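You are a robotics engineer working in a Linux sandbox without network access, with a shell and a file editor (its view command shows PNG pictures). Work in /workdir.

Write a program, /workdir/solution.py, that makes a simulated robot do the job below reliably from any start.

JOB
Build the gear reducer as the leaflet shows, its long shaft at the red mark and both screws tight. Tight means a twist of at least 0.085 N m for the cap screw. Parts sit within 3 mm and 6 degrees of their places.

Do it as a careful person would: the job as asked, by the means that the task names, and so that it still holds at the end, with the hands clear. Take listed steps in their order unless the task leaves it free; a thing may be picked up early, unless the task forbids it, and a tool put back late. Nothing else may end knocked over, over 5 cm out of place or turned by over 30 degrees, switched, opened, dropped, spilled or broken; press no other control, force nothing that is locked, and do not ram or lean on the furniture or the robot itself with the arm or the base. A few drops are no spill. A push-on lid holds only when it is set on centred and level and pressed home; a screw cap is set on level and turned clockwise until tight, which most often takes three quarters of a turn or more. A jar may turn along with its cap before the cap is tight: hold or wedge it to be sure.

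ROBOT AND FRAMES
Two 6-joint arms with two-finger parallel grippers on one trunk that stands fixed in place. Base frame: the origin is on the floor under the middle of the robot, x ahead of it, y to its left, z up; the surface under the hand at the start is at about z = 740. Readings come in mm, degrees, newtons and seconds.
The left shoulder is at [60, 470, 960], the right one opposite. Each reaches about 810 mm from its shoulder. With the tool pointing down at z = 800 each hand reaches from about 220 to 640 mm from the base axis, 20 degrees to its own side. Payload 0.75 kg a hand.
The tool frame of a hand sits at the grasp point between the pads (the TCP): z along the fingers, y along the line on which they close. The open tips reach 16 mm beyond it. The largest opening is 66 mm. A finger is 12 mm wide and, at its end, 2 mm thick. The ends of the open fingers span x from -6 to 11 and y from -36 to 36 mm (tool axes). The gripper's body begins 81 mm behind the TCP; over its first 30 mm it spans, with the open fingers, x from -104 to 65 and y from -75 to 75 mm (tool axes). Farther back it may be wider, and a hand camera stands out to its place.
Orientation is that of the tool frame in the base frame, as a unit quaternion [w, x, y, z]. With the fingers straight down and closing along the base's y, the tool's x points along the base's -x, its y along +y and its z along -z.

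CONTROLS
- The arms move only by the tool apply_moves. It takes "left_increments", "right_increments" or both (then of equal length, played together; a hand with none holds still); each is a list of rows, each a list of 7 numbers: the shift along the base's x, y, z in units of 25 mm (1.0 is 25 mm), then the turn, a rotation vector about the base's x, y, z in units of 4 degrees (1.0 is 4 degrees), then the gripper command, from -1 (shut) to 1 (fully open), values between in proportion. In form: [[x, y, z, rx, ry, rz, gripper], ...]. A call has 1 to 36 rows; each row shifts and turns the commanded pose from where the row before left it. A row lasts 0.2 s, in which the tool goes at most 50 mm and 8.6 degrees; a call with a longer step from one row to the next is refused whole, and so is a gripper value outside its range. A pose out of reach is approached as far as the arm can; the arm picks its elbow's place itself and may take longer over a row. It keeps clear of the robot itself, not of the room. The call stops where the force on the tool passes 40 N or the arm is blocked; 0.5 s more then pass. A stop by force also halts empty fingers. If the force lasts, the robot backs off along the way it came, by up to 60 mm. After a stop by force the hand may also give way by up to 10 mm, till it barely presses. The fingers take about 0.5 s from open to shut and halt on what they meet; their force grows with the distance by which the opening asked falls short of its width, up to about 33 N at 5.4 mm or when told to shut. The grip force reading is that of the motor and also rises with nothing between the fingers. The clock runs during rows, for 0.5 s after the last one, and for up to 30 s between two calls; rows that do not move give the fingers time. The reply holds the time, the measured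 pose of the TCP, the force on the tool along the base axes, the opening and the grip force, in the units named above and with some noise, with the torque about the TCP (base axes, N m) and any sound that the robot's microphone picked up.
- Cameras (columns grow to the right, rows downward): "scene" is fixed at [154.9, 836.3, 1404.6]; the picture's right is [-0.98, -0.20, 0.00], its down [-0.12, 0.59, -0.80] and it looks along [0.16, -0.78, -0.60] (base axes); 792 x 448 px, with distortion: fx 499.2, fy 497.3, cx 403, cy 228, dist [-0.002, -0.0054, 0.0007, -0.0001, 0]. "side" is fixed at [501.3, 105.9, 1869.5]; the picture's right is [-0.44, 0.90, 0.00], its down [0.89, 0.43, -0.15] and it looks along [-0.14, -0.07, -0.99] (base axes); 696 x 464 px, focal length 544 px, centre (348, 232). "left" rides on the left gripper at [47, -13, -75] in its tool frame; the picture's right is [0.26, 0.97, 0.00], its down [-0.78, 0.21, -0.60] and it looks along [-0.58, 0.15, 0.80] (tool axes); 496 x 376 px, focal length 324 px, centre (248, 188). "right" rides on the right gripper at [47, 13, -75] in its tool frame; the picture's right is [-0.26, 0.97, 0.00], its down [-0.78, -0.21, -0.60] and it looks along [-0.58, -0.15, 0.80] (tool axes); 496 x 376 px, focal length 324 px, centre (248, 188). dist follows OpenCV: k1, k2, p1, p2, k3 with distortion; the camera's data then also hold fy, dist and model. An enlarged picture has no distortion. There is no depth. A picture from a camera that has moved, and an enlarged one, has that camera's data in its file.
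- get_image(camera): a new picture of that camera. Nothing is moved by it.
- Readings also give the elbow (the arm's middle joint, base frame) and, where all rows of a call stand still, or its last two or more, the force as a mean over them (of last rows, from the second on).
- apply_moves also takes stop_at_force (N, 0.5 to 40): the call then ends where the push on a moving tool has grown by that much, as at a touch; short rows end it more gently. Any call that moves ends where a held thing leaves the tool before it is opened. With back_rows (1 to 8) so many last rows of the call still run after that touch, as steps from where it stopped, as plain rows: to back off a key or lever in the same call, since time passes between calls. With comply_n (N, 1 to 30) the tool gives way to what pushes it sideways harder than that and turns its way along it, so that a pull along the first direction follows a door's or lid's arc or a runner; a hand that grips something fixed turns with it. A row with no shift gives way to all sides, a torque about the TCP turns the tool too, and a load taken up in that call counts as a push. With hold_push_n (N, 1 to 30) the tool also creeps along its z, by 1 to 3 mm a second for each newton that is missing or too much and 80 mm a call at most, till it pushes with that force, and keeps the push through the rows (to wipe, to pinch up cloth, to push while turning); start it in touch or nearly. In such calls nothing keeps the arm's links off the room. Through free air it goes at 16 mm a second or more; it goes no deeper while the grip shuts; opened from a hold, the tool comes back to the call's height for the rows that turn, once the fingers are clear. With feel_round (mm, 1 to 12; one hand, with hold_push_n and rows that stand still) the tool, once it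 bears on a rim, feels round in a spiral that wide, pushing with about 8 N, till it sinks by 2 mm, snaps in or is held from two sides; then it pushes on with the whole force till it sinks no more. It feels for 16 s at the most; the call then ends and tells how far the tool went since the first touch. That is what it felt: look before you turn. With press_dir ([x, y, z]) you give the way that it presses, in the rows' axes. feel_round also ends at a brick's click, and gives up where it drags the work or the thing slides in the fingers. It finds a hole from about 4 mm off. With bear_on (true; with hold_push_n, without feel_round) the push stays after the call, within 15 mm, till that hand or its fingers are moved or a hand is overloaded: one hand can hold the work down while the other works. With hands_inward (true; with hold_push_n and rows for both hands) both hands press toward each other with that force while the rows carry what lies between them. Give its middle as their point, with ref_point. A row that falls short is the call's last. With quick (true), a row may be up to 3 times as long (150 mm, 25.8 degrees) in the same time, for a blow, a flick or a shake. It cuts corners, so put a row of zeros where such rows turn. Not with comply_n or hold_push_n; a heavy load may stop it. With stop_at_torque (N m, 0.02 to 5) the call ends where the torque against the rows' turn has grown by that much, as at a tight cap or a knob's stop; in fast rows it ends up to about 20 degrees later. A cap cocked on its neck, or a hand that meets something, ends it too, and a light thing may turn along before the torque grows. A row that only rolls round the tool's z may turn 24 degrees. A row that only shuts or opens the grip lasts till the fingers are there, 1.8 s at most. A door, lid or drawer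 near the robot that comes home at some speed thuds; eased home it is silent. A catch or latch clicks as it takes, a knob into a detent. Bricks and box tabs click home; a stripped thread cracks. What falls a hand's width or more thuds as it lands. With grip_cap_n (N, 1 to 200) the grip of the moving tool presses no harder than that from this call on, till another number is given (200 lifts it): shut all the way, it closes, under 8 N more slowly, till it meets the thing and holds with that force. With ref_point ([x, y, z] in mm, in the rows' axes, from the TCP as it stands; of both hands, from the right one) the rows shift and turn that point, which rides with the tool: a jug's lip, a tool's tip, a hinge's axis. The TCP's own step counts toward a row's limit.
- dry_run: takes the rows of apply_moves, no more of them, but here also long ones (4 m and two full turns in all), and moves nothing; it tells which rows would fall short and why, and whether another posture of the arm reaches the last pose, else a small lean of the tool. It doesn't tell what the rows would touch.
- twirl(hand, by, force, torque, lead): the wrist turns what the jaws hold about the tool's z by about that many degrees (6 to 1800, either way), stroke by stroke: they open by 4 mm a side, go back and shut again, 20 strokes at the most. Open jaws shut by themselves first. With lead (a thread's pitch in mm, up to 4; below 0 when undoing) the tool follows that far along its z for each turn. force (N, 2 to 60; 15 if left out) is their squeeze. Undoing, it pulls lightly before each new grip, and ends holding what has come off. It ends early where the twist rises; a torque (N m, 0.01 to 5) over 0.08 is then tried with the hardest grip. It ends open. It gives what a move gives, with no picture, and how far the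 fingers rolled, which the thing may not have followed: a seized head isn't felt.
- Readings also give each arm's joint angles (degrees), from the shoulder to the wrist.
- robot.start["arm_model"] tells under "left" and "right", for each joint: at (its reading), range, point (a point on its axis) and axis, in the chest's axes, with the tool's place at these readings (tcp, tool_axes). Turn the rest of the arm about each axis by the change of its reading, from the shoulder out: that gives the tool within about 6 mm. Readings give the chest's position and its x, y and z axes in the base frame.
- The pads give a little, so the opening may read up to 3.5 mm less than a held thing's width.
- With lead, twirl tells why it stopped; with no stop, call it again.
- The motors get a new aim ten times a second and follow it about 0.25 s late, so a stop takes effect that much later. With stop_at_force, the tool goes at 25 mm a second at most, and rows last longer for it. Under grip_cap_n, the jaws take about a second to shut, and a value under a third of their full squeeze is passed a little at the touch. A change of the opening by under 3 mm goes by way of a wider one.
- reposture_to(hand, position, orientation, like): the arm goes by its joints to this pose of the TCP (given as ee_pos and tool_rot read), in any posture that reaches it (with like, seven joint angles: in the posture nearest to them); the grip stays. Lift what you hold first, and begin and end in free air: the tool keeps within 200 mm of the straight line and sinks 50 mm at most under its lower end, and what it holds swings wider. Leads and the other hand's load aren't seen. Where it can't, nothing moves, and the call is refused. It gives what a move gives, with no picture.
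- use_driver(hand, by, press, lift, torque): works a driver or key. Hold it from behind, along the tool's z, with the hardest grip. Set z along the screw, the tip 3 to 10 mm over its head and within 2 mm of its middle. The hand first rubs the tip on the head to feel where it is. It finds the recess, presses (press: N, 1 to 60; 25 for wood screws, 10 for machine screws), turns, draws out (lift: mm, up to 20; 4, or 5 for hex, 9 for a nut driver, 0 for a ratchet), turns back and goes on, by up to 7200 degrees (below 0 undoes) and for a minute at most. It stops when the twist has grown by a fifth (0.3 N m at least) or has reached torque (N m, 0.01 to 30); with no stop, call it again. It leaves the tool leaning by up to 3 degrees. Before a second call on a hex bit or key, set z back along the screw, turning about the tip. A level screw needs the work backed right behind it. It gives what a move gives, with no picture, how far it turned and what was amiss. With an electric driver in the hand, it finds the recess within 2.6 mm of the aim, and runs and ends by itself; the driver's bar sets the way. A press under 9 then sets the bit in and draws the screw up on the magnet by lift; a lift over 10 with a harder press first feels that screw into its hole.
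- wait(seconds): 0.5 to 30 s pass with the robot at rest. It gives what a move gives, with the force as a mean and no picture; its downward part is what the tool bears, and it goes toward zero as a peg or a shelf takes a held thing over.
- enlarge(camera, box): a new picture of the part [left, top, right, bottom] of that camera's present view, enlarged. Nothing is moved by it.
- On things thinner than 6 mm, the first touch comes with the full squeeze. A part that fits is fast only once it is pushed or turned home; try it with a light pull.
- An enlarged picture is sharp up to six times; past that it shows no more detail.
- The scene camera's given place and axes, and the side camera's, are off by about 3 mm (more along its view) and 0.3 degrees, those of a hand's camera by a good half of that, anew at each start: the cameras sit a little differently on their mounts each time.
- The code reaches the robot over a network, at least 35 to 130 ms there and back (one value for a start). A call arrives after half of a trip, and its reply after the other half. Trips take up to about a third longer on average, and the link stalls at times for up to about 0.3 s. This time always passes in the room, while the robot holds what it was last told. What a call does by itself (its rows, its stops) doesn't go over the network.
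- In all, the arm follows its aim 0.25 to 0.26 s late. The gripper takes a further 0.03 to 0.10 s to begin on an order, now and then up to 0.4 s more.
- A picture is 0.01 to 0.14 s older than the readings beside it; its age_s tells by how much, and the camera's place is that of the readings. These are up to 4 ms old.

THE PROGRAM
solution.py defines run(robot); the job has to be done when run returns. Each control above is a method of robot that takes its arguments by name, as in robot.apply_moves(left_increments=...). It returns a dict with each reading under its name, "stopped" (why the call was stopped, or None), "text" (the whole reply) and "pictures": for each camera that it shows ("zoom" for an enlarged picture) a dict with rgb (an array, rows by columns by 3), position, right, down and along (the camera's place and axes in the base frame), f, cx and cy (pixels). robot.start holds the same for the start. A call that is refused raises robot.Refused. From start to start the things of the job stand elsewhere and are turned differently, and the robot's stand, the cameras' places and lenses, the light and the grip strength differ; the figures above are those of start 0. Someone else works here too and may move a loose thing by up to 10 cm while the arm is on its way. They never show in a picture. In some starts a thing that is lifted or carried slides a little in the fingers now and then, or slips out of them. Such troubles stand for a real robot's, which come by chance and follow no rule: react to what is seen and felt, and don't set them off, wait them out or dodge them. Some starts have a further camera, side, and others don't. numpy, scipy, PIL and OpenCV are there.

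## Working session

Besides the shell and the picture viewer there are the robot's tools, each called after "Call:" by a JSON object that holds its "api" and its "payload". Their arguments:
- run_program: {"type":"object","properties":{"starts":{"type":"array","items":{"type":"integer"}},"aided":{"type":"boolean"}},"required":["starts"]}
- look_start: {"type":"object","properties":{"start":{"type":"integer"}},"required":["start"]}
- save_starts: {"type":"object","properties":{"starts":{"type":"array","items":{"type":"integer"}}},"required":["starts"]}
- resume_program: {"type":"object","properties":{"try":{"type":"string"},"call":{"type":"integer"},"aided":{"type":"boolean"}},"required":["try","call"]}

Start 0 reads:
t: 0.0
left_ee_pos: [263.4, 119.3, 1069.6]
left_tool_rot: [-0.003, 0.002, 1.0, 0.007]
left_wrist_force: [-0.8, 0.2, 0.2]
left_moment: [-0.01, 0.02, 0.01]
left_opening: 66.1
left_gripper_force: 0.0
left_joint angles: [59.9, 9.8, 0.0, 75.7, 0.0, 95.5, 59.7]
left_elbow: [115.5, 372.2, 1248.0]
right_ee_pos: [280.2, -66.3, 1053.0]
right_tool_rot: [-0.004, -0.003, 1.0, -0.007]
right_wrist_force: [0.7, 0.3, -0.2]
right_moment: [-0.02, -0.04, -0.01]
right_opening: 65.9
right_gripper_force: 0.0
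right_joint angles: [61.4, 21.6, 0.0, 61.6, 0.1, 97.8, 61.0]
right_elbow: [135.8, -325.0, 1217.5]
chest position: [0.1, -0.0, 960.0]
chest axes: [[1.0, -0.0002, 0.0], [0.0002, 1.0, 0.0], [0.0, 0.0, 1.0]]
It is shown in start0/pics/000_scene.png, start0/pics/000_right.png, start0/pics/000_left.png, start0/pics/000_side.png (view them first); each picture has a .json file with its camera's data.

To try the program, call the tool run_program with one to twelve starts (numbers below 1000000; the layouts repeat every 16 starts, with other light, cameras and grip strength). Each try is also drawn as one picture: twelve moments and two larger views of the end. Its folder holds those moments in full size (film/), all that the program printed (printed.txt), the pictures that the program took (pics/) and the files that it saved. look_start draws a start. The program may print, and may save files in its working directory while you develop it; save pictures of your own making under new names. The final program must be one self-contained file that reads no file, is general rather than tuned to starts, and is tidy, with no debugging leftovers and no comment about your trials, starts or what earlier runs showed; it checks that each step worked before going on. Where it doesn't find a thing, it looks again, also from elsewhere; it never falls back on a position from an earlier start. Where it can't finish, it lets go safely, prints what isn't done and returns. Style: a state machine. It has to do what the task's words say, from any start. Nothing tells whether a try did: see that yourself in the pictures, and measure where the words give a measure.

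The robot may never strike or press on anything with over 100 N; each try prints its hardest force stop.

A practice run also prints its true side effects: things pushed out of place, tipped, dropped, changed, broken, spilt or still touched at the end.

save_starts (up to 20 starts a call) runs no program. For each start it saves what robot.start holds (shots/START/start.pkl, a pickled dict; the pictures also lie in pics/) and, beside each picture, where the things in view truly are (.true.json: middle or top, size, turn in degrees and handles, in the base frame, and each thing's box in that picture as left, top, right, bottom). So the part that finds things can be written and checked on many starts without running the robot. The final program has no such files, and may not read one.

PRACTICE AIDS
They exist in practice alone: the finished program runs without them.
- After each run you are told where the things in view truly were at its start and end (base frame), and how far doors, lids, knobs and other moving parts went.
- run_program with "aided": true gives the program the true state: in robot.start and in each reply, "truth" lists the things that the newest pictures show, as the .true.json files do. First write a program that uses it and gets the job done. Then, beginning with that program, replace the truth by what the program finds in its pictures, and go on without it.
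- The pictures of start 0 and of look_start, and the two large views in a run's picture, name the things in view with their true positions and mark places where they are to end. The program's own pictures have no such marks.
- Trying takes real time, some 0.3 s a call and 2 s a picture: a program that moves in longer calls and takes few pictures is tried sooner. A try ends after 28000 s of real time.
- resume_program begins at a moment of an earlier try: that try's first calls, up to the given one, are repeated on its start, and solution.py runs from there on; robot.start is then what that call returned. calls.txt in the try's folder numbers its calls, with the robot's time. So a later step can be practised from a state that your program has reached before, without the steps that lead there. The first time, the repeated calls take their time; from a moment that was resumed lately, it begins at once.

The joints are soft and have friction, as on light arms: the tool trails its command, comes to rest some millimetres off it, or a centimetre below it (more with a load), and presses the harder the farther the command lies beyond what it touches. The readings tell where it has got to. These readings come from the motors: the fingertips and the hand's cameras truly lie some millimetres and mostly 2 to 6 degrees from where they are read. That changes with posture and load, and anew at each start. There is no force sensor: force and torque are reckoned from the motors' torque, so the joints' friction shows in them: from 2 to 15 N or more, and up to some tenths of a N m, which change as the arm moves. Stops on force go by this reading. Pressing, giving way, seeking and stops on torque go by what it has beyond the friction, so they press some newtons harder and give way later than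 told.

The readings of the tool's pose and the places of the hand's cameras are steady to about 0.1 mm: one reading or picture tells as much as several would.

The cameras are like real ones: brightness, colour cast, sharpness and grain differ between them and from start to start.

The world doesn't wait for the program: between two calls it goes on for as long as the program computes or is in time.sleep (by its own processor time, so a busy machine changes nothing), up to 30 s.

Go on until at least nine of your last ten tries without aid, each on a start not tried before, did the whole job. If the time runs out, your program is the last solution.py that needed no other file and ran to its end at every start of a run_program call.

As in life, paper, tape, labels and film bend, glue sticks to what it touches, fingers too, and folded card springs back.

```bash
cd /workdir; ls -laR . | head -60; for f in start0/pics/*.json; do echo $f; cat $f; echo; done; nproc; free -g; python3 -c "import cv2, scipy, numpy, sys; print(cv2.__version__, scipy.__version__, numpy.__version__, sys.version)"
```

```text
.:
total 16
drwxr-xr-x  4 agent agent 4096 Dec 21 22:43 .
drwxr-xr-x 22 root  root  4096 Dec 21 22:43 ..
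drwxr-xr-x  2 agent agent 4096 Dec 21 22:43 pics
drwxr-xr-x  3 agent agent 4096 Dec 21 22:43 start0

./pics:
total 8
drwxr-xr-x 2 agent agent 4096 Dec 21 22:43 .
drwxr-xr-x 4 agent agent 4096 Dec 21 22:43 ..

./start0:
total 12
drwxr-xr-x 3 agent agent 4096 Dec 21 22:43 .
drwxr-xr-x 4 agent agent 4096 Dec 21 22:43 ..
drwxr-xr-x 2 agent agent 4096 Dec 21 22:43 pics

./start0/pics:
total 1432
drwxr-xr-x 2 agent agent   4096 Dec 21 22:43 .
drwxr-xr-x 3 agent agent   4096 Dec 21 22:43 ..
-rw-r--r-- 1 agent agent    194 Jan  1  1970 000_left.json
-rw-r--r-- 1 agent agent 270993 Jan  1  1970 000_left.png
-rw-r--r-- 1 agent agent    197 Jan  1  1970 000_right.json
-rw-r--r-- 1 agent agent 245555 Jan  1  1970 000_right.png
-rw-r--r-- 1 agent agent    274 Jan  1  1970 000_scene.json
-rw-r--r-- 1 agent agent 486053 Jan  1  1970 000_scene.png
-rw-r--r-- 1 agent agent    196 Jan  1  1970 000_side.json
-rw-r--r-- 1 agent agent 432496 Jan  1  1970 000_side.png
start0/pics/000_left.json
{"position": [216.7, 106.7, 1144.7], "right": [-0.252, 0.9676, 0.0154], "down": [0.7806, 0.1939, 0.5942], "along": [0.572, 0.1618, -0.8042], "f": 324.2, "cx": 248.0, "cy": 188.0, "age_s": 0.098}
start0/pics/000_right.json
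{"position": [233.4, -53.4, 1129.3], "right": [0.2519, 0.9676, -0.0167], "down": [0.7814, -0.1932, 0.5934], "along": [0.571, -0.1626, -0.8047], "f": 324.2, "cx": 248.0, "cy": 188.0, "age_s": 0.113}
start0/pics/000_scene.json
{"position": [154.9, 836.3, 1404.6], "right": [-0.9804, -0.197, 0.0], "down": [-0.1181, 0.5875, -0.8005], "along": [0.1577, -0.7848, -0.5993], "f": 499.2, "cx": 403.0, "cy": 228.0, "fy": 497.3, "dist": [-0.002, -0.0054, 0.0007, -0.0001, 0], "model": "radial", "age_s": 0.09}
start0/pics/000_side.json
{"position": [501.3, 105.9, 1869.5], "right": [-0.4387, 0.8986, 0.0], "down": [0.8883, 0.4337, -0.1512], "along": [-0.1358, -0.0663, -0.9885], "f": 543.8, "cx": 348.0, "cy": 232.0, "age_s": 0.093}
2
               total        used        free      shared  buff/cache   available
Mem:               3           0           3           0           0           3
Swap:              0           0           0
4.12.0 1.16.1 2.3.5 3.13.15 (main, Aug  5 2026, 12:25:43) [GCC 15.3.0]
```

View /workdir/start0/pics/000_scene.png

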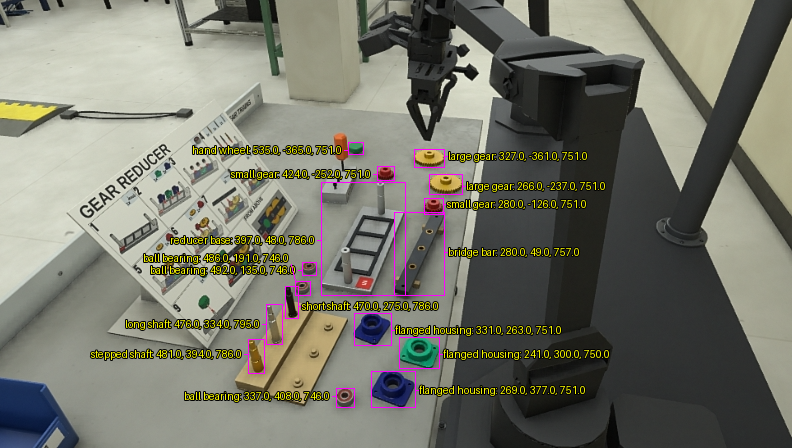

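View /workdir/start0/pics/000_right.png

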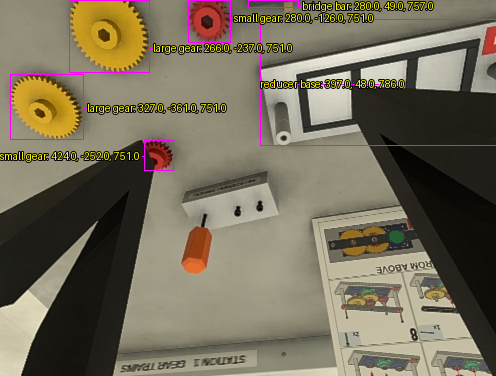

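View /workdir/start0/pics/000_left.png

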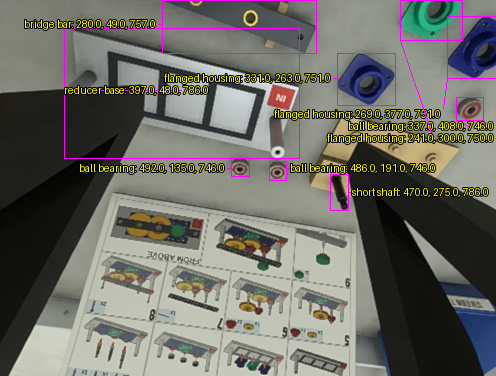

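View /workdir/start0/pics/000_side.png

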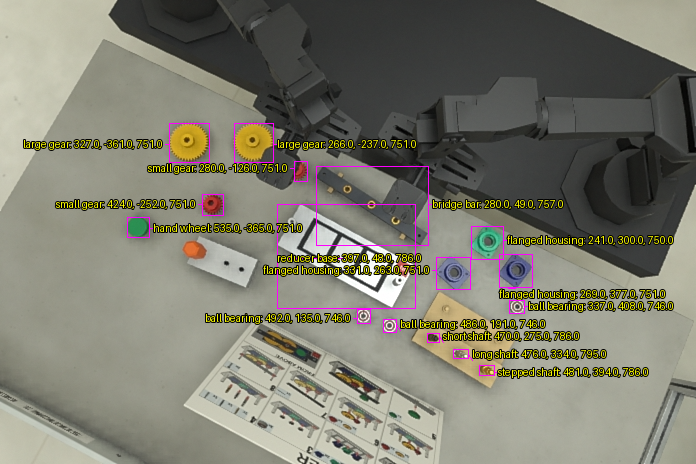

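Call:
{"api": "save_starts", "payload": {"starts": [0,1,2,3,4,5,6,7,8,9,10,11,12,13,14,15]}}

```text
shots/0: start.pkl, pics/000_scene.true.json, pics/000_right.true.json, pics/000_left.true.json, pics/000_side.true.json
shots/1: start.pkl, pics/000_scene.true.json, pics/000_right.true.json, pics/000_left.true.json, pics/000_side.true.json
shots/2: start.pkl, pics/000_scene.true.json, pics/000_right.true.json, pics/000_left.true.json, pics/000_side.true.json
shots/3: start.pkl, pics/000_scene.true.json, pics/000_right.true.json, pics/000_left.true.json, pics/000_side.true.json
shots/4: start.pkl, pics/000_scene.true.json, pics/000_right.true.json, pics/000_left.true.json, pics/000_side.true.json
shots/5: start.pkl, pics/000_scene.true.json, pics/000_right.true.json, pics/000_left.true.json, pics/000_side.true.json
shots/6: start.pkl, pics/000_scene.true.json, pics/000_right.true.json, pics/000_left.true.json, pics/000_side.true.json
shots/7: start.pkl, pics/000_scene.true.json, pics/000_right.true.json, pics/000_left.true.json, pics/000_side.true.json
shots/8: start.pkl, pics/000_scene.true.json, pics/000_right.true.json, pics/000_left.true.json, pics/000_side.true.json
shots/9: start.pkl, pics/000_scene.true.json, pics/000_right.true.json, pics/000_left.true.json, pics/000_side.true.json
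shots/10: start.pkl, pics/000_scene.true.json, pics/000_right.true.json, pics/000_left.true.json, pics/000_side.true.json
shots/11: start.pkl, pics/000_scene.true.json, pics/000_right.true.json, pics/000_left.true.json, pics/000_side.true.json
shots/12: start.pkl, pics/000_scene.true.json, pics/000_right.true.json, pics/000_left.true.json, pics/000_side.true.json
shots/13: start.pkl, pics/000_scene.true.json, pics/000_right.true.json, pics/000_left.true.json, pics/000_side.true.json
shots/14: start.pkl, pics/000_scene.true.json, pics/000_right.true.json, pics/000_left.true.json, pics/000_side.true.json
shots/15: start.pkl, pics/000_scene.true.json, pics/000_right.true.json, pics/000_left.true.json, pics/000_side.true.json
```

```bash
cd /workdir; ls shots shots/0 shots/0/pics; cat shots/0/pics/*scene.true.json; python3 -c "
import pickle
d=pickle.load(open('shots/0/start.pkl','rb'))
for k,v in d.items():
    if k=='pictures':
        for c,p in v.items(): print(c,{a:(b if a!='rgb' else b.shape) for a,b in p.items()})
    else: print(k,':',v)
"
```

```text
shots:
0
1
10
11
12
13
14
15
2
3
4
5
6
7
8
9

shots/0:
pics
start.pkl

shots/0/pics:
000_left.json
000_left.png
000_left.true.json
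000_right.json
000_right.png
000_right.true.json
000_scene.json
000_scene.png
000_scene.true.json
000_side.json
000_side.png
000_side.true.json
{"time_s": 0.0, "things": [{"name": "reducer base", "centre": [397.0, 48.0, 786.0], "size": [270.0, 100.0, 92.0], "yaw": -92.0, "tilt": 0, "foot_top_z": [740.0, 832.0], "box": [321, 182, 405, 295]}, {"name": "flanged housing", "centre": [269.0, 377.0, 751.0], "size": [58.0, 48.0, 23.0], "yaw": 168.0, "tilt": 0, "foot_top_z": [740.0, 763.0], "box": [371, 371, 415, 407]}, {"name": "ball bearing", "centre": [337.0, 408.0, 746.0], "size": [26.0, 26.0, 12.0], "yaw": -133.0, "tilt": 0, "foot_top_z": [740.0, 752.0], "box": [336, 388, 354, 407]}, {"name": "long shaft", "centre": [476.0, 334.0, 795.0], "size": [16.0, 16.0, 98.0], "yaw": -95.0, "tilt": 0, "foot_top_z": [746.0, 844.0], "box": [266, 304, 282, 344]}, {"name": "flanged housing", "centre": [241.0, 300.0, 750.0], "size": [58.0, 48.0, 20.0], "yaw": 171.0, "tilt": 0, "foot_top_z": [740.0, 760.0], "box": [399, 337, 439, 368]}, {"name": "ball bearing", "centre": [492.0, 135.0, 746.0], "size": [26.0, 26.0, 12.0], "yaw": -131.0, "tilt": 0, "foot_top_z": [740.0, 752.0], "box": [302, 262, 316, 275]}, {"name": "short shaft", "centre": [470.0, 275.0, 786.0], "size": [16.0, 16.0, 81.0], "yaw": -95.0, "tilt": 0, "foot_top_z": [746.0, 827.0], "box": [285, 286, 298, 318]}, {"name": "flanged housing", "centre": [331.0, 263.0, 751.0], "size": [58.0, 48.0, 23.0], "yaw": 75.0, "tilt": 0, "foot_top_z": [740.0, 763.0], "box": [354, 313, 391, 345]}, {"name": "ball bearing", "centre": [486.0, 191.0, 746.0], "size": [26.0, 26.0, 12.0], "yaw": 55.0, "tilt": 0, "foot_top_z": [740.0, 752.0], "box": [295, 281, 310, 295]}, {"name": "stepped shaft", "centre": [481.0, 394.0, 786.0], "size": [16.0, 16.0, 81.0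], "yaw": -95.0, "tilt": 0, "foot_top_z": [746.0, 827.0], "box": [248, 339, 264, 373]}, {"name": "small gear", "centre": [280.0, -126.0, 751.0], "size": [44.0, 44.0, 22.0], "yaw": -110.0, "tilt": 0, "foot_top_z": [740.0, 762.0], "box": [424, 198, 443, 214]}, {"name": "large gear", "centre": [266.0, -237.0, 751.0], "size": [84.0, 84.0, 22.0], "yaw": 5.0, "tilt": 0, "foot_top_z": [740.0, 762.0], "box": [429, 174, 462, 194]}, {"name": "small gear", "centre": [424.0, -252.0, 751.0], "size": [44.0, 44.0, 22.0], "yaw": -36.0, "tilt": 0, "foot_top_z": [740.0, 762.0], "box": [377, 166, 394, 180]}, {"name": "large gear", "centre": [327.0, -361.0, 751.0], "size": [84.0, 84.0, 22.0], "yaw": 73.0, "tilt": 0, "foot_top_z": [740.0, 762.0], "box": [414, 149, 444, 167]}, {"name": "bridge bar", "centre": [280.0, 49.0, 757.0], "size": [260.0, 28.0, 10.0], "yaw": -97.0, "tilt": 0, "foot_top_z": [752.0, 762.0], "box": [394, 212, 444, 295]}, {"name": "hand wheel", "centre": [535.0, -365.0, 751.0], "size": [42.0, 42.0, 22.0], "yaw": 106.0, "tilt": 0, "foot_top_z": [740.0, 762.0], "box": [348, 142, 363, 154]}]}stopped : None
text : t: 0.0
left_ee_pos: [263.4, 119.3, 1069.6]
left_tool_rot: [-0.003, 0.002, 1.0, 0.007]
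left_wrist_force: [-0.8, 0.2, 0.2]
left_moment: [-0.01, 0.02, 0.01]
left_opening: 66.1
left_gripper_force: 0.0
left_joint angles: [59.9, 9.8, 0.0, 75.7, 0.0, 95.5, 59.7]
left_elbow: [115.5, 372.2, 1248.0]
right_ee_pos: [280.2, -66.3, 1053.0]
right_tool_rot: [-0.004, -0.003, 1.0, -0.007]
right_wrist_force: [0.7, 0.3, -0.2]
right_moment: [-0.02, -0.04, -0.01]
right_opening: 65.9
right_gripper_force: 0.0
right_joint angles: [61.4, 21.6, 0.0, 61.6, 0.1, 97.8, 61.0]
right_elbow: [135.8, -325.0, 1217.5]
chest position: [0.1, -0.0, 960.0]
chest axes: [[1.0, -0.0002, 0.0], [0.0002, 1.0, 0.0], [0.0, 0.0, 1.0]]
t : 0.0
left_ee_pos : [263.4, 119.3, 1069.6]
left_tool_rot : [-0.003, 0.002, 1.0, 0.007]
left_wrist_force : [-0.8, 0.2, 0.2]
left_moment : [-0.01, 0.02, 0.01]
left_opening : 66.1
left_gripper_force : 0.0
left_joint angles : [59.9, 9.8, 0.0, 75.7, 0.0, 95.5, 59.7]
left_elbow : [115.5, 372.2, 1248.0]
right_ee_pos : [280.2, -66.3, 1053.0]
right_tool_rot : [-0.004, -0.003, 1.0, -0.007]
right_wrist_force : [0.7, 0.3, -0.2]
right_moment : [-0.02, -0.04, -0.01]
right_opening : 65.9
right_gripper_force : 0.0
right_joint angles : [61.4, 21.6, 0.0, 61.6, 0.1, 97.8, 61.0]
right_elbow : [135.8, -325.0, 1217.5]
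chest position : [0.1, -0.0, 960.0]
chest axes : [[1.0, -0.0002, 0.0], [0.0002, 1.0, 0.0], [0.0, 0.0, 1.0]]
scene {'position': array([ 154.9,  836.3, 1404.6]), 'right': array([-0.9804, -0.197 ,  0.    ]), 'down': array([-0.1181,  0.5875, -0.8005]), 'along': array([ 0.1577, -0.7848, -0.5993]), 'f': 499.2, 'cx': 403.0, 'cy': 228.0, 'fy': 497.3, 'dist': array([-0.002 , -0.0054,  0.0007, -0.0001,  0.    ]), 'model': 'radial', 'age_s': 0.09, 'rgb': (448, 792, 3)}
right {'position': array([ 233.4,  -53.4, 1129.3]), 'right': array([ 0.2519,  0.9676, -0.0167]), 'down': array([ 0.7814, -0.1932,  0.5934]), 'along': array([ 0.571 , -0.1626, -0.8047]), 'f': 324.2, 'cx': 248.0, 'cy': 188.0, 'age_s': 0.113, 'rgb': (376, 496, 3)}
left {'position': array([ 216.7,  106.7, 1144.7]), 'right': array([-0.252 ,  0.9676,  0.0154]), 'down': array([0.7806, 0.1939, 0.5942]), 'along': array([ 0.572 ,  0.1618, -0.8042]), 'f': 324.2, 'cx': 248.0, 'cy': 188.0, 'age_s': 0.098, 'rgb': (376, 496, 3)}
side {'position': array([ 501.3,  105.9, 1869.5]), 'right': array([-0.4387,  0.8986,  0.    ]), 'down': array([ 0.8883,  0.4337, -0.1512]), 'along': array([-0.1358, -0.0663, -0.9885]), 'f': 543.8, 'cx': 348.0, 'cy': 232.0, 'age_s': 0.093, 'rgb': (464, 696, 3)}
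arm_model : {'left': {'at': [59.88, 9.76, 0.0, 75.65, -0.02, 95.54, 59.67], 'range': [[-175.0, 175.0], [-104.0, 70.0], [0.0, 0.0], [2.0, 178.0], [-175.0, 175.0], [-105.0, 126.0], [-175.0, 175.0]], 'point': [[60.0, 470.0, -48.0], [60.0, 470.0, 0.0], [60.0, 470.0, 0.0], [115.0, 375.2, 285.6], [215.0, 202.8, 301.5], [265.0, 116.6, 309.5], [264.2, 118.1, 204.8]], 'axis': [[0.0, 0.0, -1.0], [0.865, 0.5017, 0.0], [0.0, 0.0, 0.0], [0.865, 0.5017, 0.0], [-0.5001, 0.8623, -0.0799], [0.865, 0.5018, 0.0003], [0.0081, -0.0145, 0.9999]], 'slides': [False, False, False, False, False, False, False], 'tcp': [263.5, 119.5, 109.8], 'tool_axes': [[-1.0, 0.0029, 0.0073], [0.0031, 0.9999, 0.0145], [-0.0073, 0.0145, -0.9999]]}, 'right': {'at': [61.37, 21.56, 0.0, 61.62, 0.06, 97.81, 61.03], 'range': [[-175.0, 175.0], [-104.0, 70.0], [0.0, 0.0], [2.0, 178.0], [-175.0, 175.0], [-105.0, 126.0], [-175.0, 175.0]], 'point': [[60.0, -470.0, -48.1], [60.0, -470.0, 0.0], [60.0, -470.0, 0.0], [139.4, -324.6, 257.1], [234.5, -150.3, 280.8], [282.1, -63.2, 292.7], [281.2, -64.7, 188.0]], 'axis': [[0.0, 0.0, 1.0], [-0.8777, 0.4792, 0.0], [0.0, 0.0, 0.0], [-0.8777, 0.4792, 0.0], [0.4758, 0.8715, 0.1186], [-0.8778, 0.4791, 0.001], [-0.0093, -0.0149, -0.9998]], 'slides': [False, False, False, False, False, False, False], 'tcp': [280.3, -66.1, 93.0], 'tool_axes': [[-1.0, -0.0052, 0.0086], [-0.0053, 0.9999, -0.0148], [-0.0085, -0.0149, -0.9999]]}}
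```

```bash
cd /workdir; python3 -c "
import pickle, numpy as np, cv2
ims=[]
for s in range(16):
    d=pickle.load(open(f'shots/{s}/start.pkl','rb'))
    print(s, list(d['pictures']), d['pictures']['scene']['position'], d['pictures']['scene']['rgb'].shape, d['pictures']['scene']['f'], d['pictures']['left']['f'],d['pictures']['left']['rgb'].shape, d['left_ee_pos'], d['right_ee_pos'], d['chest position'], d['pictures'].get('side',{}).get('position'))
    ims.append(cv2.resize(d['pictures']['scene']['rgb'],(792,448)))
for k in range(2):
    m=np.vstack([np.hstack(ims[k*8+2*i:k*8+2*i+2]) for i in range(4)])
    cv2.imwrite(f'/tmp/m{k}.png',m[:,:,::-1])
"
cat > solution.py <<'E'
def run(robot):
    r = robot.enlarge(camera="left", box=[70,185,380,376])
    print(r['text'])
    print({k:v for k,v in r['pictures']['zoom'].items() if k!='rgb'}, r['pictures']['zoom']['rgb'].shape)
    r = robot.enlarge(camera="left", box=[90,190,220,280])
    r = robot.enlarge(camera="left", box=[200,200,370,290])
    r = robot.enlarge(camera="left", box=[80,245,230,330])
    r = robot.enlarge(camera="left", box=[220,265,370,345])
    r = robot.enlarge(camera="scene", box=[60,100,310,345])
    print(r['text'])
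    print({k:v for k,v in r['pictures']['zoom'].items() if k!='rgb'}, r['pictures']['zoom']['rgb'].shape)
    r = robot.enlarge(camera="side", box=[180,320,450,464])
    print(dir(robot))
E
```

```text
0 ['scene', 'right', 'left', 'side'] [ 154.9  836.3 1404.6] (448, 792, 3) 499.2 324.2 (376, 496, 3) [263.4, 119.3, 1069.6] [280.2, -66.3, 1053.0] [0.1, -0.0, 960.0] [ 501.3  105.9 1869.5]
1 ['scene', 'right', 'left', 'side'] [ 161.2  884.7 1463.3] (448, 792, 3) 502.9 324.2 (376, 496, 3) [353.2, 223.6, 1032.8] [274.8, -88.2, 1069.0] [-0.0, -0.0, 959.8] [ 129.6   -8.9 1953. ]
2 ['scene', 'right', 'left', 'side'] [1149.4 -224.4 1501.4] (448, 792, 3) 609.4 324.2 (376, 496, 3) [266.7, 110.9, 1075.2] [330.2, -124.0, 1052.7] [-0.0, 0.0, 960.1] [  53.2 -979.  1820.9]
3 ['scene', 'right', 'left', 'side'] [ 213.4  790.8 1943.8] (448, 792, 3) 584.6 324.2 (376, 496, 3) [314.7, 160.2, 1050.3] [337.1, -100.1, 1004.3] [0.1, -0.2, 959.9] [ 616.4   46.4 1876.1]
4 ['scene', 'right', 'left', 'side'] [ 231.2 -804.4 1443.5] (448, 792, 3) 459.4 324.2 (376, 496, 3) [306.1, 177.5, 1107.3] [335.0, -111.0, 1040.8] [0.1, 0.0, 960.1] [ 210.8 -223.8 1869.1]
5 ['scene', 'right', 'left', 'side'] [ -17.3 1015.7 2304.7] (448, 792, 3) 609.4 324.2 (376, 496, 3) [306.2, 177.0, 1061.2] [331.1, -120.1, 1000.8] [0.2, -0.1, 960.1] [  20.8 -174.7 2239.8]
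6 ['scene', 'right', 'left', 'side'] [1013.3  614.4 1439.3] (448, 792, 3) 574.4 324.2 (376, 496, 3) [368.1, 197.7, 1030.4] [339.0, -99.1, 1042.7] [-0.1, -0.1, 960.1] [ -84.2   93.4 2257.6]
7 ['scene', 'right', 'left', 'side'] [1020.4 -268.9 1637.7] (448, 792, 3) 574.0 324.2 (376, 496, 3) [286.2, 37.6, 1049.9] [426.7, -352.3, 1024.6] [0.1, -0.1, 960.0] [ 148.4  146.4 1851.8]
8 ['scene', 'right', 'left', 'side'] [ -27.  -815.6 1962.8] (448, 792, 3) 609.4 324.2 (376, 496, 3) [316.4, 157.6, 1068.6] [344.0, -76.5, 980.1] [-0.1, -0.0, 960.0] [  65.7  296.3 2235.2]
9 ['scene', 'right', 'left', 'side'] [ 106.6  666.6 1939.1] (448, 792, 3) 609.4 324.2 (376, 496, 3) [351.7, 14.9, 979.6] [341.0, -241.0, 1096.8] [0.3, 0.0, 960.1] [ -52.7 -167.7 2189. ]
10 ['scene', 'right', 'left', 'side'] [ 238.4  798.2 1575.5] (448, 792, 3) 409.1 324.2 (376, 496, 3) [259.7, 127.7, 1098.9] [329.1, -126.7, 1033.0] [0.1, -0.0, 960.1] [ 580.   150.2 1924.8]
11 ['scene', 'right', 'left', 'side'] [ 985.4  282.1 1552.2] (448, 792, 3) 527.8 324.2 (376, 496, 3) [351.2, 28.3, 979.1] [320.4, -324.5, 1031.0] [0.1, -0.1, 960.1] [-110.9 -321.4 2222.1]
12 ['scene', 'right', 'left', 'side'] [ 187.4 1058.1 1621.1] (448, 792, 3) 609.4 324.2 (376, 496, 3) [332.3, 119.6, 1049.0] [365.4, -201.8, 1049.0] [0.0, -0.1, 960.1] [ 6.3010e+02 -9.0000e-01  2.2136e+03]
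13 ['scene', 'right', 'left', 'side'] [1101.6 -463.6 1923.3] (448, 792, 3) 609.4 324.2 (376, 496, 3) [301.7, 185.0, 1090.4] [266.5, -111.0, 1081.1] [0.0, -0.1, 960.1] [ 249.4 -496.2 1717.6]
14 ['scene', 'right', 'left', 'side'] [ -21.7  813.9 1900.4] (448, 792, 3) 609.4 324.2 (376, 496, 3) [387.3, 154.5, 981.1] [364.5, -203.5, 1043.1] [-0.1, 0.2, 959.9] [ 472.1    8.4 2274. ]
15 ['scene', 'right', 'left', 'side'] [  58.7  775.1 1946.2] (448, 792, 3) 609.4 324.2 (376, 496, 3) [368.3, 195.2, 981.8] [332.8, -116.2, 982.2] [-0.0, -0.2, 959.9] [ 469.1    2.9 2280.8]
```

Call:
{"api": "run_program", "payload": {"starts": [0], "aided": true}}

```text
start 0: the program ran to its end; ended at 1 s after 7 calls; force stops 0; side effects: none; picture: runs/002_start0/film.png
truly, at the start (base frame, mm): reducer base middle [397.0, 48.0, 786.0], turned -92.0 degrees; flanged housing middle [269.0, 377.0, 751.0], turned 168.0 degrees; ball bearing middle [337.0, 408.0, 746.0], turned -133.0 degrees; long shaft middle [476.0, 334.0, 795.0], turned -95.0 degrees; flanged housing middle [241.0, 300.0, 750.0], turned 171.0 degrees; ball bearing middle [492.0, 135.0, 746.0], turned -131.0 degrees; short shaft middle [470.0, 275.0, 786.0], turned -95.0 degrees; flanged housing middle [331.0, 263.0, 751.0], turned 75.0 degrees; ball bearing middle [486.0, 191.0, 746.0], turned 55.0 degrees; stepped shaft middle [481.0, 394.0, 786.0], turned -95.0 degrees; small gear middle [280.0, -126.0, 751.0], turned -110.0 degrees; large gear middle [266.0, -237.0, 751.0], turned 5.0 degrees; small gear middle [424.0, -252.0, 751.0], turned -36.0 degrees; large gear middle [327.0, -361.0, 751.0], turned 73.0 degrees; bridge bar middle [280.0, 49.0, 757.0], turned -97.0 degrees; hand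 wheel middle [535.0, -365.0, 751.0], turned 106.0 degrees
truly, at the end (base frame, mm): reducer base middle [397.0, 48.0, 786.0], turned -92.0 degrees; flanged housing middle [269.0, 377.0, 751.0], turned 168.0 degrees; ball bearing middle [337.0, 408.0, 746.0], turned -133.0 degrees; long shaft middle [476.0, 334.0, 795.0], turned -95.0 degrees; flanged housing middle [241.0, 300.0, 750.0], turned 171.0 degrees; ball bearing middle [492.0, 135.0, 746.0], turned -131.0 degrees; short shaft middle [470.0, 275.0, 786.0], turned -95.0 degrees; flanged housing middle [331.0, 263.0, 751.0], turned 75.0 degrees; ball bearing middle [486.0, 191.0, 746.0], turned 55.0 degrees; stepped shaft middle [481.0, 394.0, 786.0], turned -95.0 degrees; small gear middle [280.0, -126.0, 751.0], turned -110.0 degrees; large gear middle [266.0, -237.0, 751.0], turned 5.0 degrees; small gear middle [424.0, -252.0, 751.0], turned -36.0 degrees; large gear middle [327.0, -361.0, 751.0], turned 73.0 degrees; bridge bar middle [280.0, 49.0, 757.0], turned -97.0 degrees; hand wheel middle [535.0, -365.0, 751.0], turned 106.0 degrees
1.60 times; it has an f, cx and cy of its own
{'position': array([ 216.6,  106.7, 1144.7]), 'right': array([-0.2522,  0.9675,  0.0154]), 'down': array([0.7806, 0.194 , 0.5942]), 'along': array([ 0.5719,  0.1619, -0.8042]), 'f': 518.7, 'cx': 284.8, 'cy': 75.2, 'age_s': 0.108} (376, 496, 3)
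1.81 times; it has an f, cx and cy of its own
{'position': array([ 154.9,  836.3, 1404.6]), 'right': array([-0.9804, -0.197 ,  0.    ]), 'down': array([-0.1181,  0.5875, -0.8005]), 'along': array([ 0.1577, -0.7848, -0.5993]), 'f': 905.4, 'cx': 741.0, 'cy': 233.9, 'age_s': 0.101} (447, 792, 3)
['Refused', '__class__', '__delattr__', '__dict__', '__dir__', '__doc__', '__eq__', '__firstlineno__', '__format__', '__ge__', '__getattr__', '__getattribute__', '__getstate__', '__gt__', '__hash__', '__init__', '__init_subclass__', '__le__', '__lt__', '__module__', '__ne__', '__new__', '__reduce__', '__reduce_ex__', '__repr__', '__setattr__', '__sizeof__', '__static_attributes__', '__str__', '__subclasshook__', '__weakref__', '_answer', '_n', 'start']
```

```bash
cd /workdir; ls -R runs; cat runs/002_start0/calls.txt; python3 -c "
import cv2,glob,numpy as np
f=sorted(glob.glob('runs/002_start0/pics/*zoom.png'))
print(f)
ims=[cv2.imread(x) for x in f]
print([i.shape for i in ims])
a=[cv2.resize(cv2.rotate(i,cv2.ROTATE_180),(744,564),interpolation=cv2.INTER_CUBIC) for i in ims[1:5]]
cv2.imwrite('/tmp/a.png',np.vstack([np.hstack([a[3],a[2]]),np.hstack([a[1],a[0]])]))
"
```

```text
runs:
002_start0

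runs/002_start0:
calls.txt
film
film.png
pics
printed.txt
solution.py

runs/002_start0/film:
00_0s.png
01_0s.png
02_0s.png
03_0s.png
04_0s.png
05_0s.png
06_1s.png
07_1s.png
08_1s.png
09_1s.png
10_1s.png
11_1s.png

runs/002_start0/pics:
000_left.json
000_left.png
000_right.json
000_right.png
000_scene.json
000_scene.png
000_side.json
000_side.png
001_zoom.json
001_zoom.png
002_zoom.json
002_zoom.png
003_zoom.json
003_zoom.png
004_zoom.json
004_zoom.png
005_zoom.json
005_zoom.png
006_zoom.json
006_zoom.png
007_zoom.json
007_zoom.png
1 0.1 s enlarge
2 0.2 s enlarge
3 0.3 s enlarge
4 0.4 s enlarge
5 0.5 s enlarge
6 0.6 s enlarge
7 0.7 s enlarge
['runs/002_start0/pics/001_zoom.png', 'runs/002_start0/pics/002_zoom.png', 'runs/002_start0/pics/003_zoom.png', 'runs/002_start0/pics/004_zoom.png', 'runs/002_start0/pics/005_zoom.png', 'runs/002_start0/pics/006_zoom.png', 'runs/002_start0/pics/007_zoom.png']
[(376, 496, 3), (376, 496, 3), (376, 496, 3), (376, 496, 3), (376, 496, 3), (447, 792, 3), (464, 696, 3)]
```

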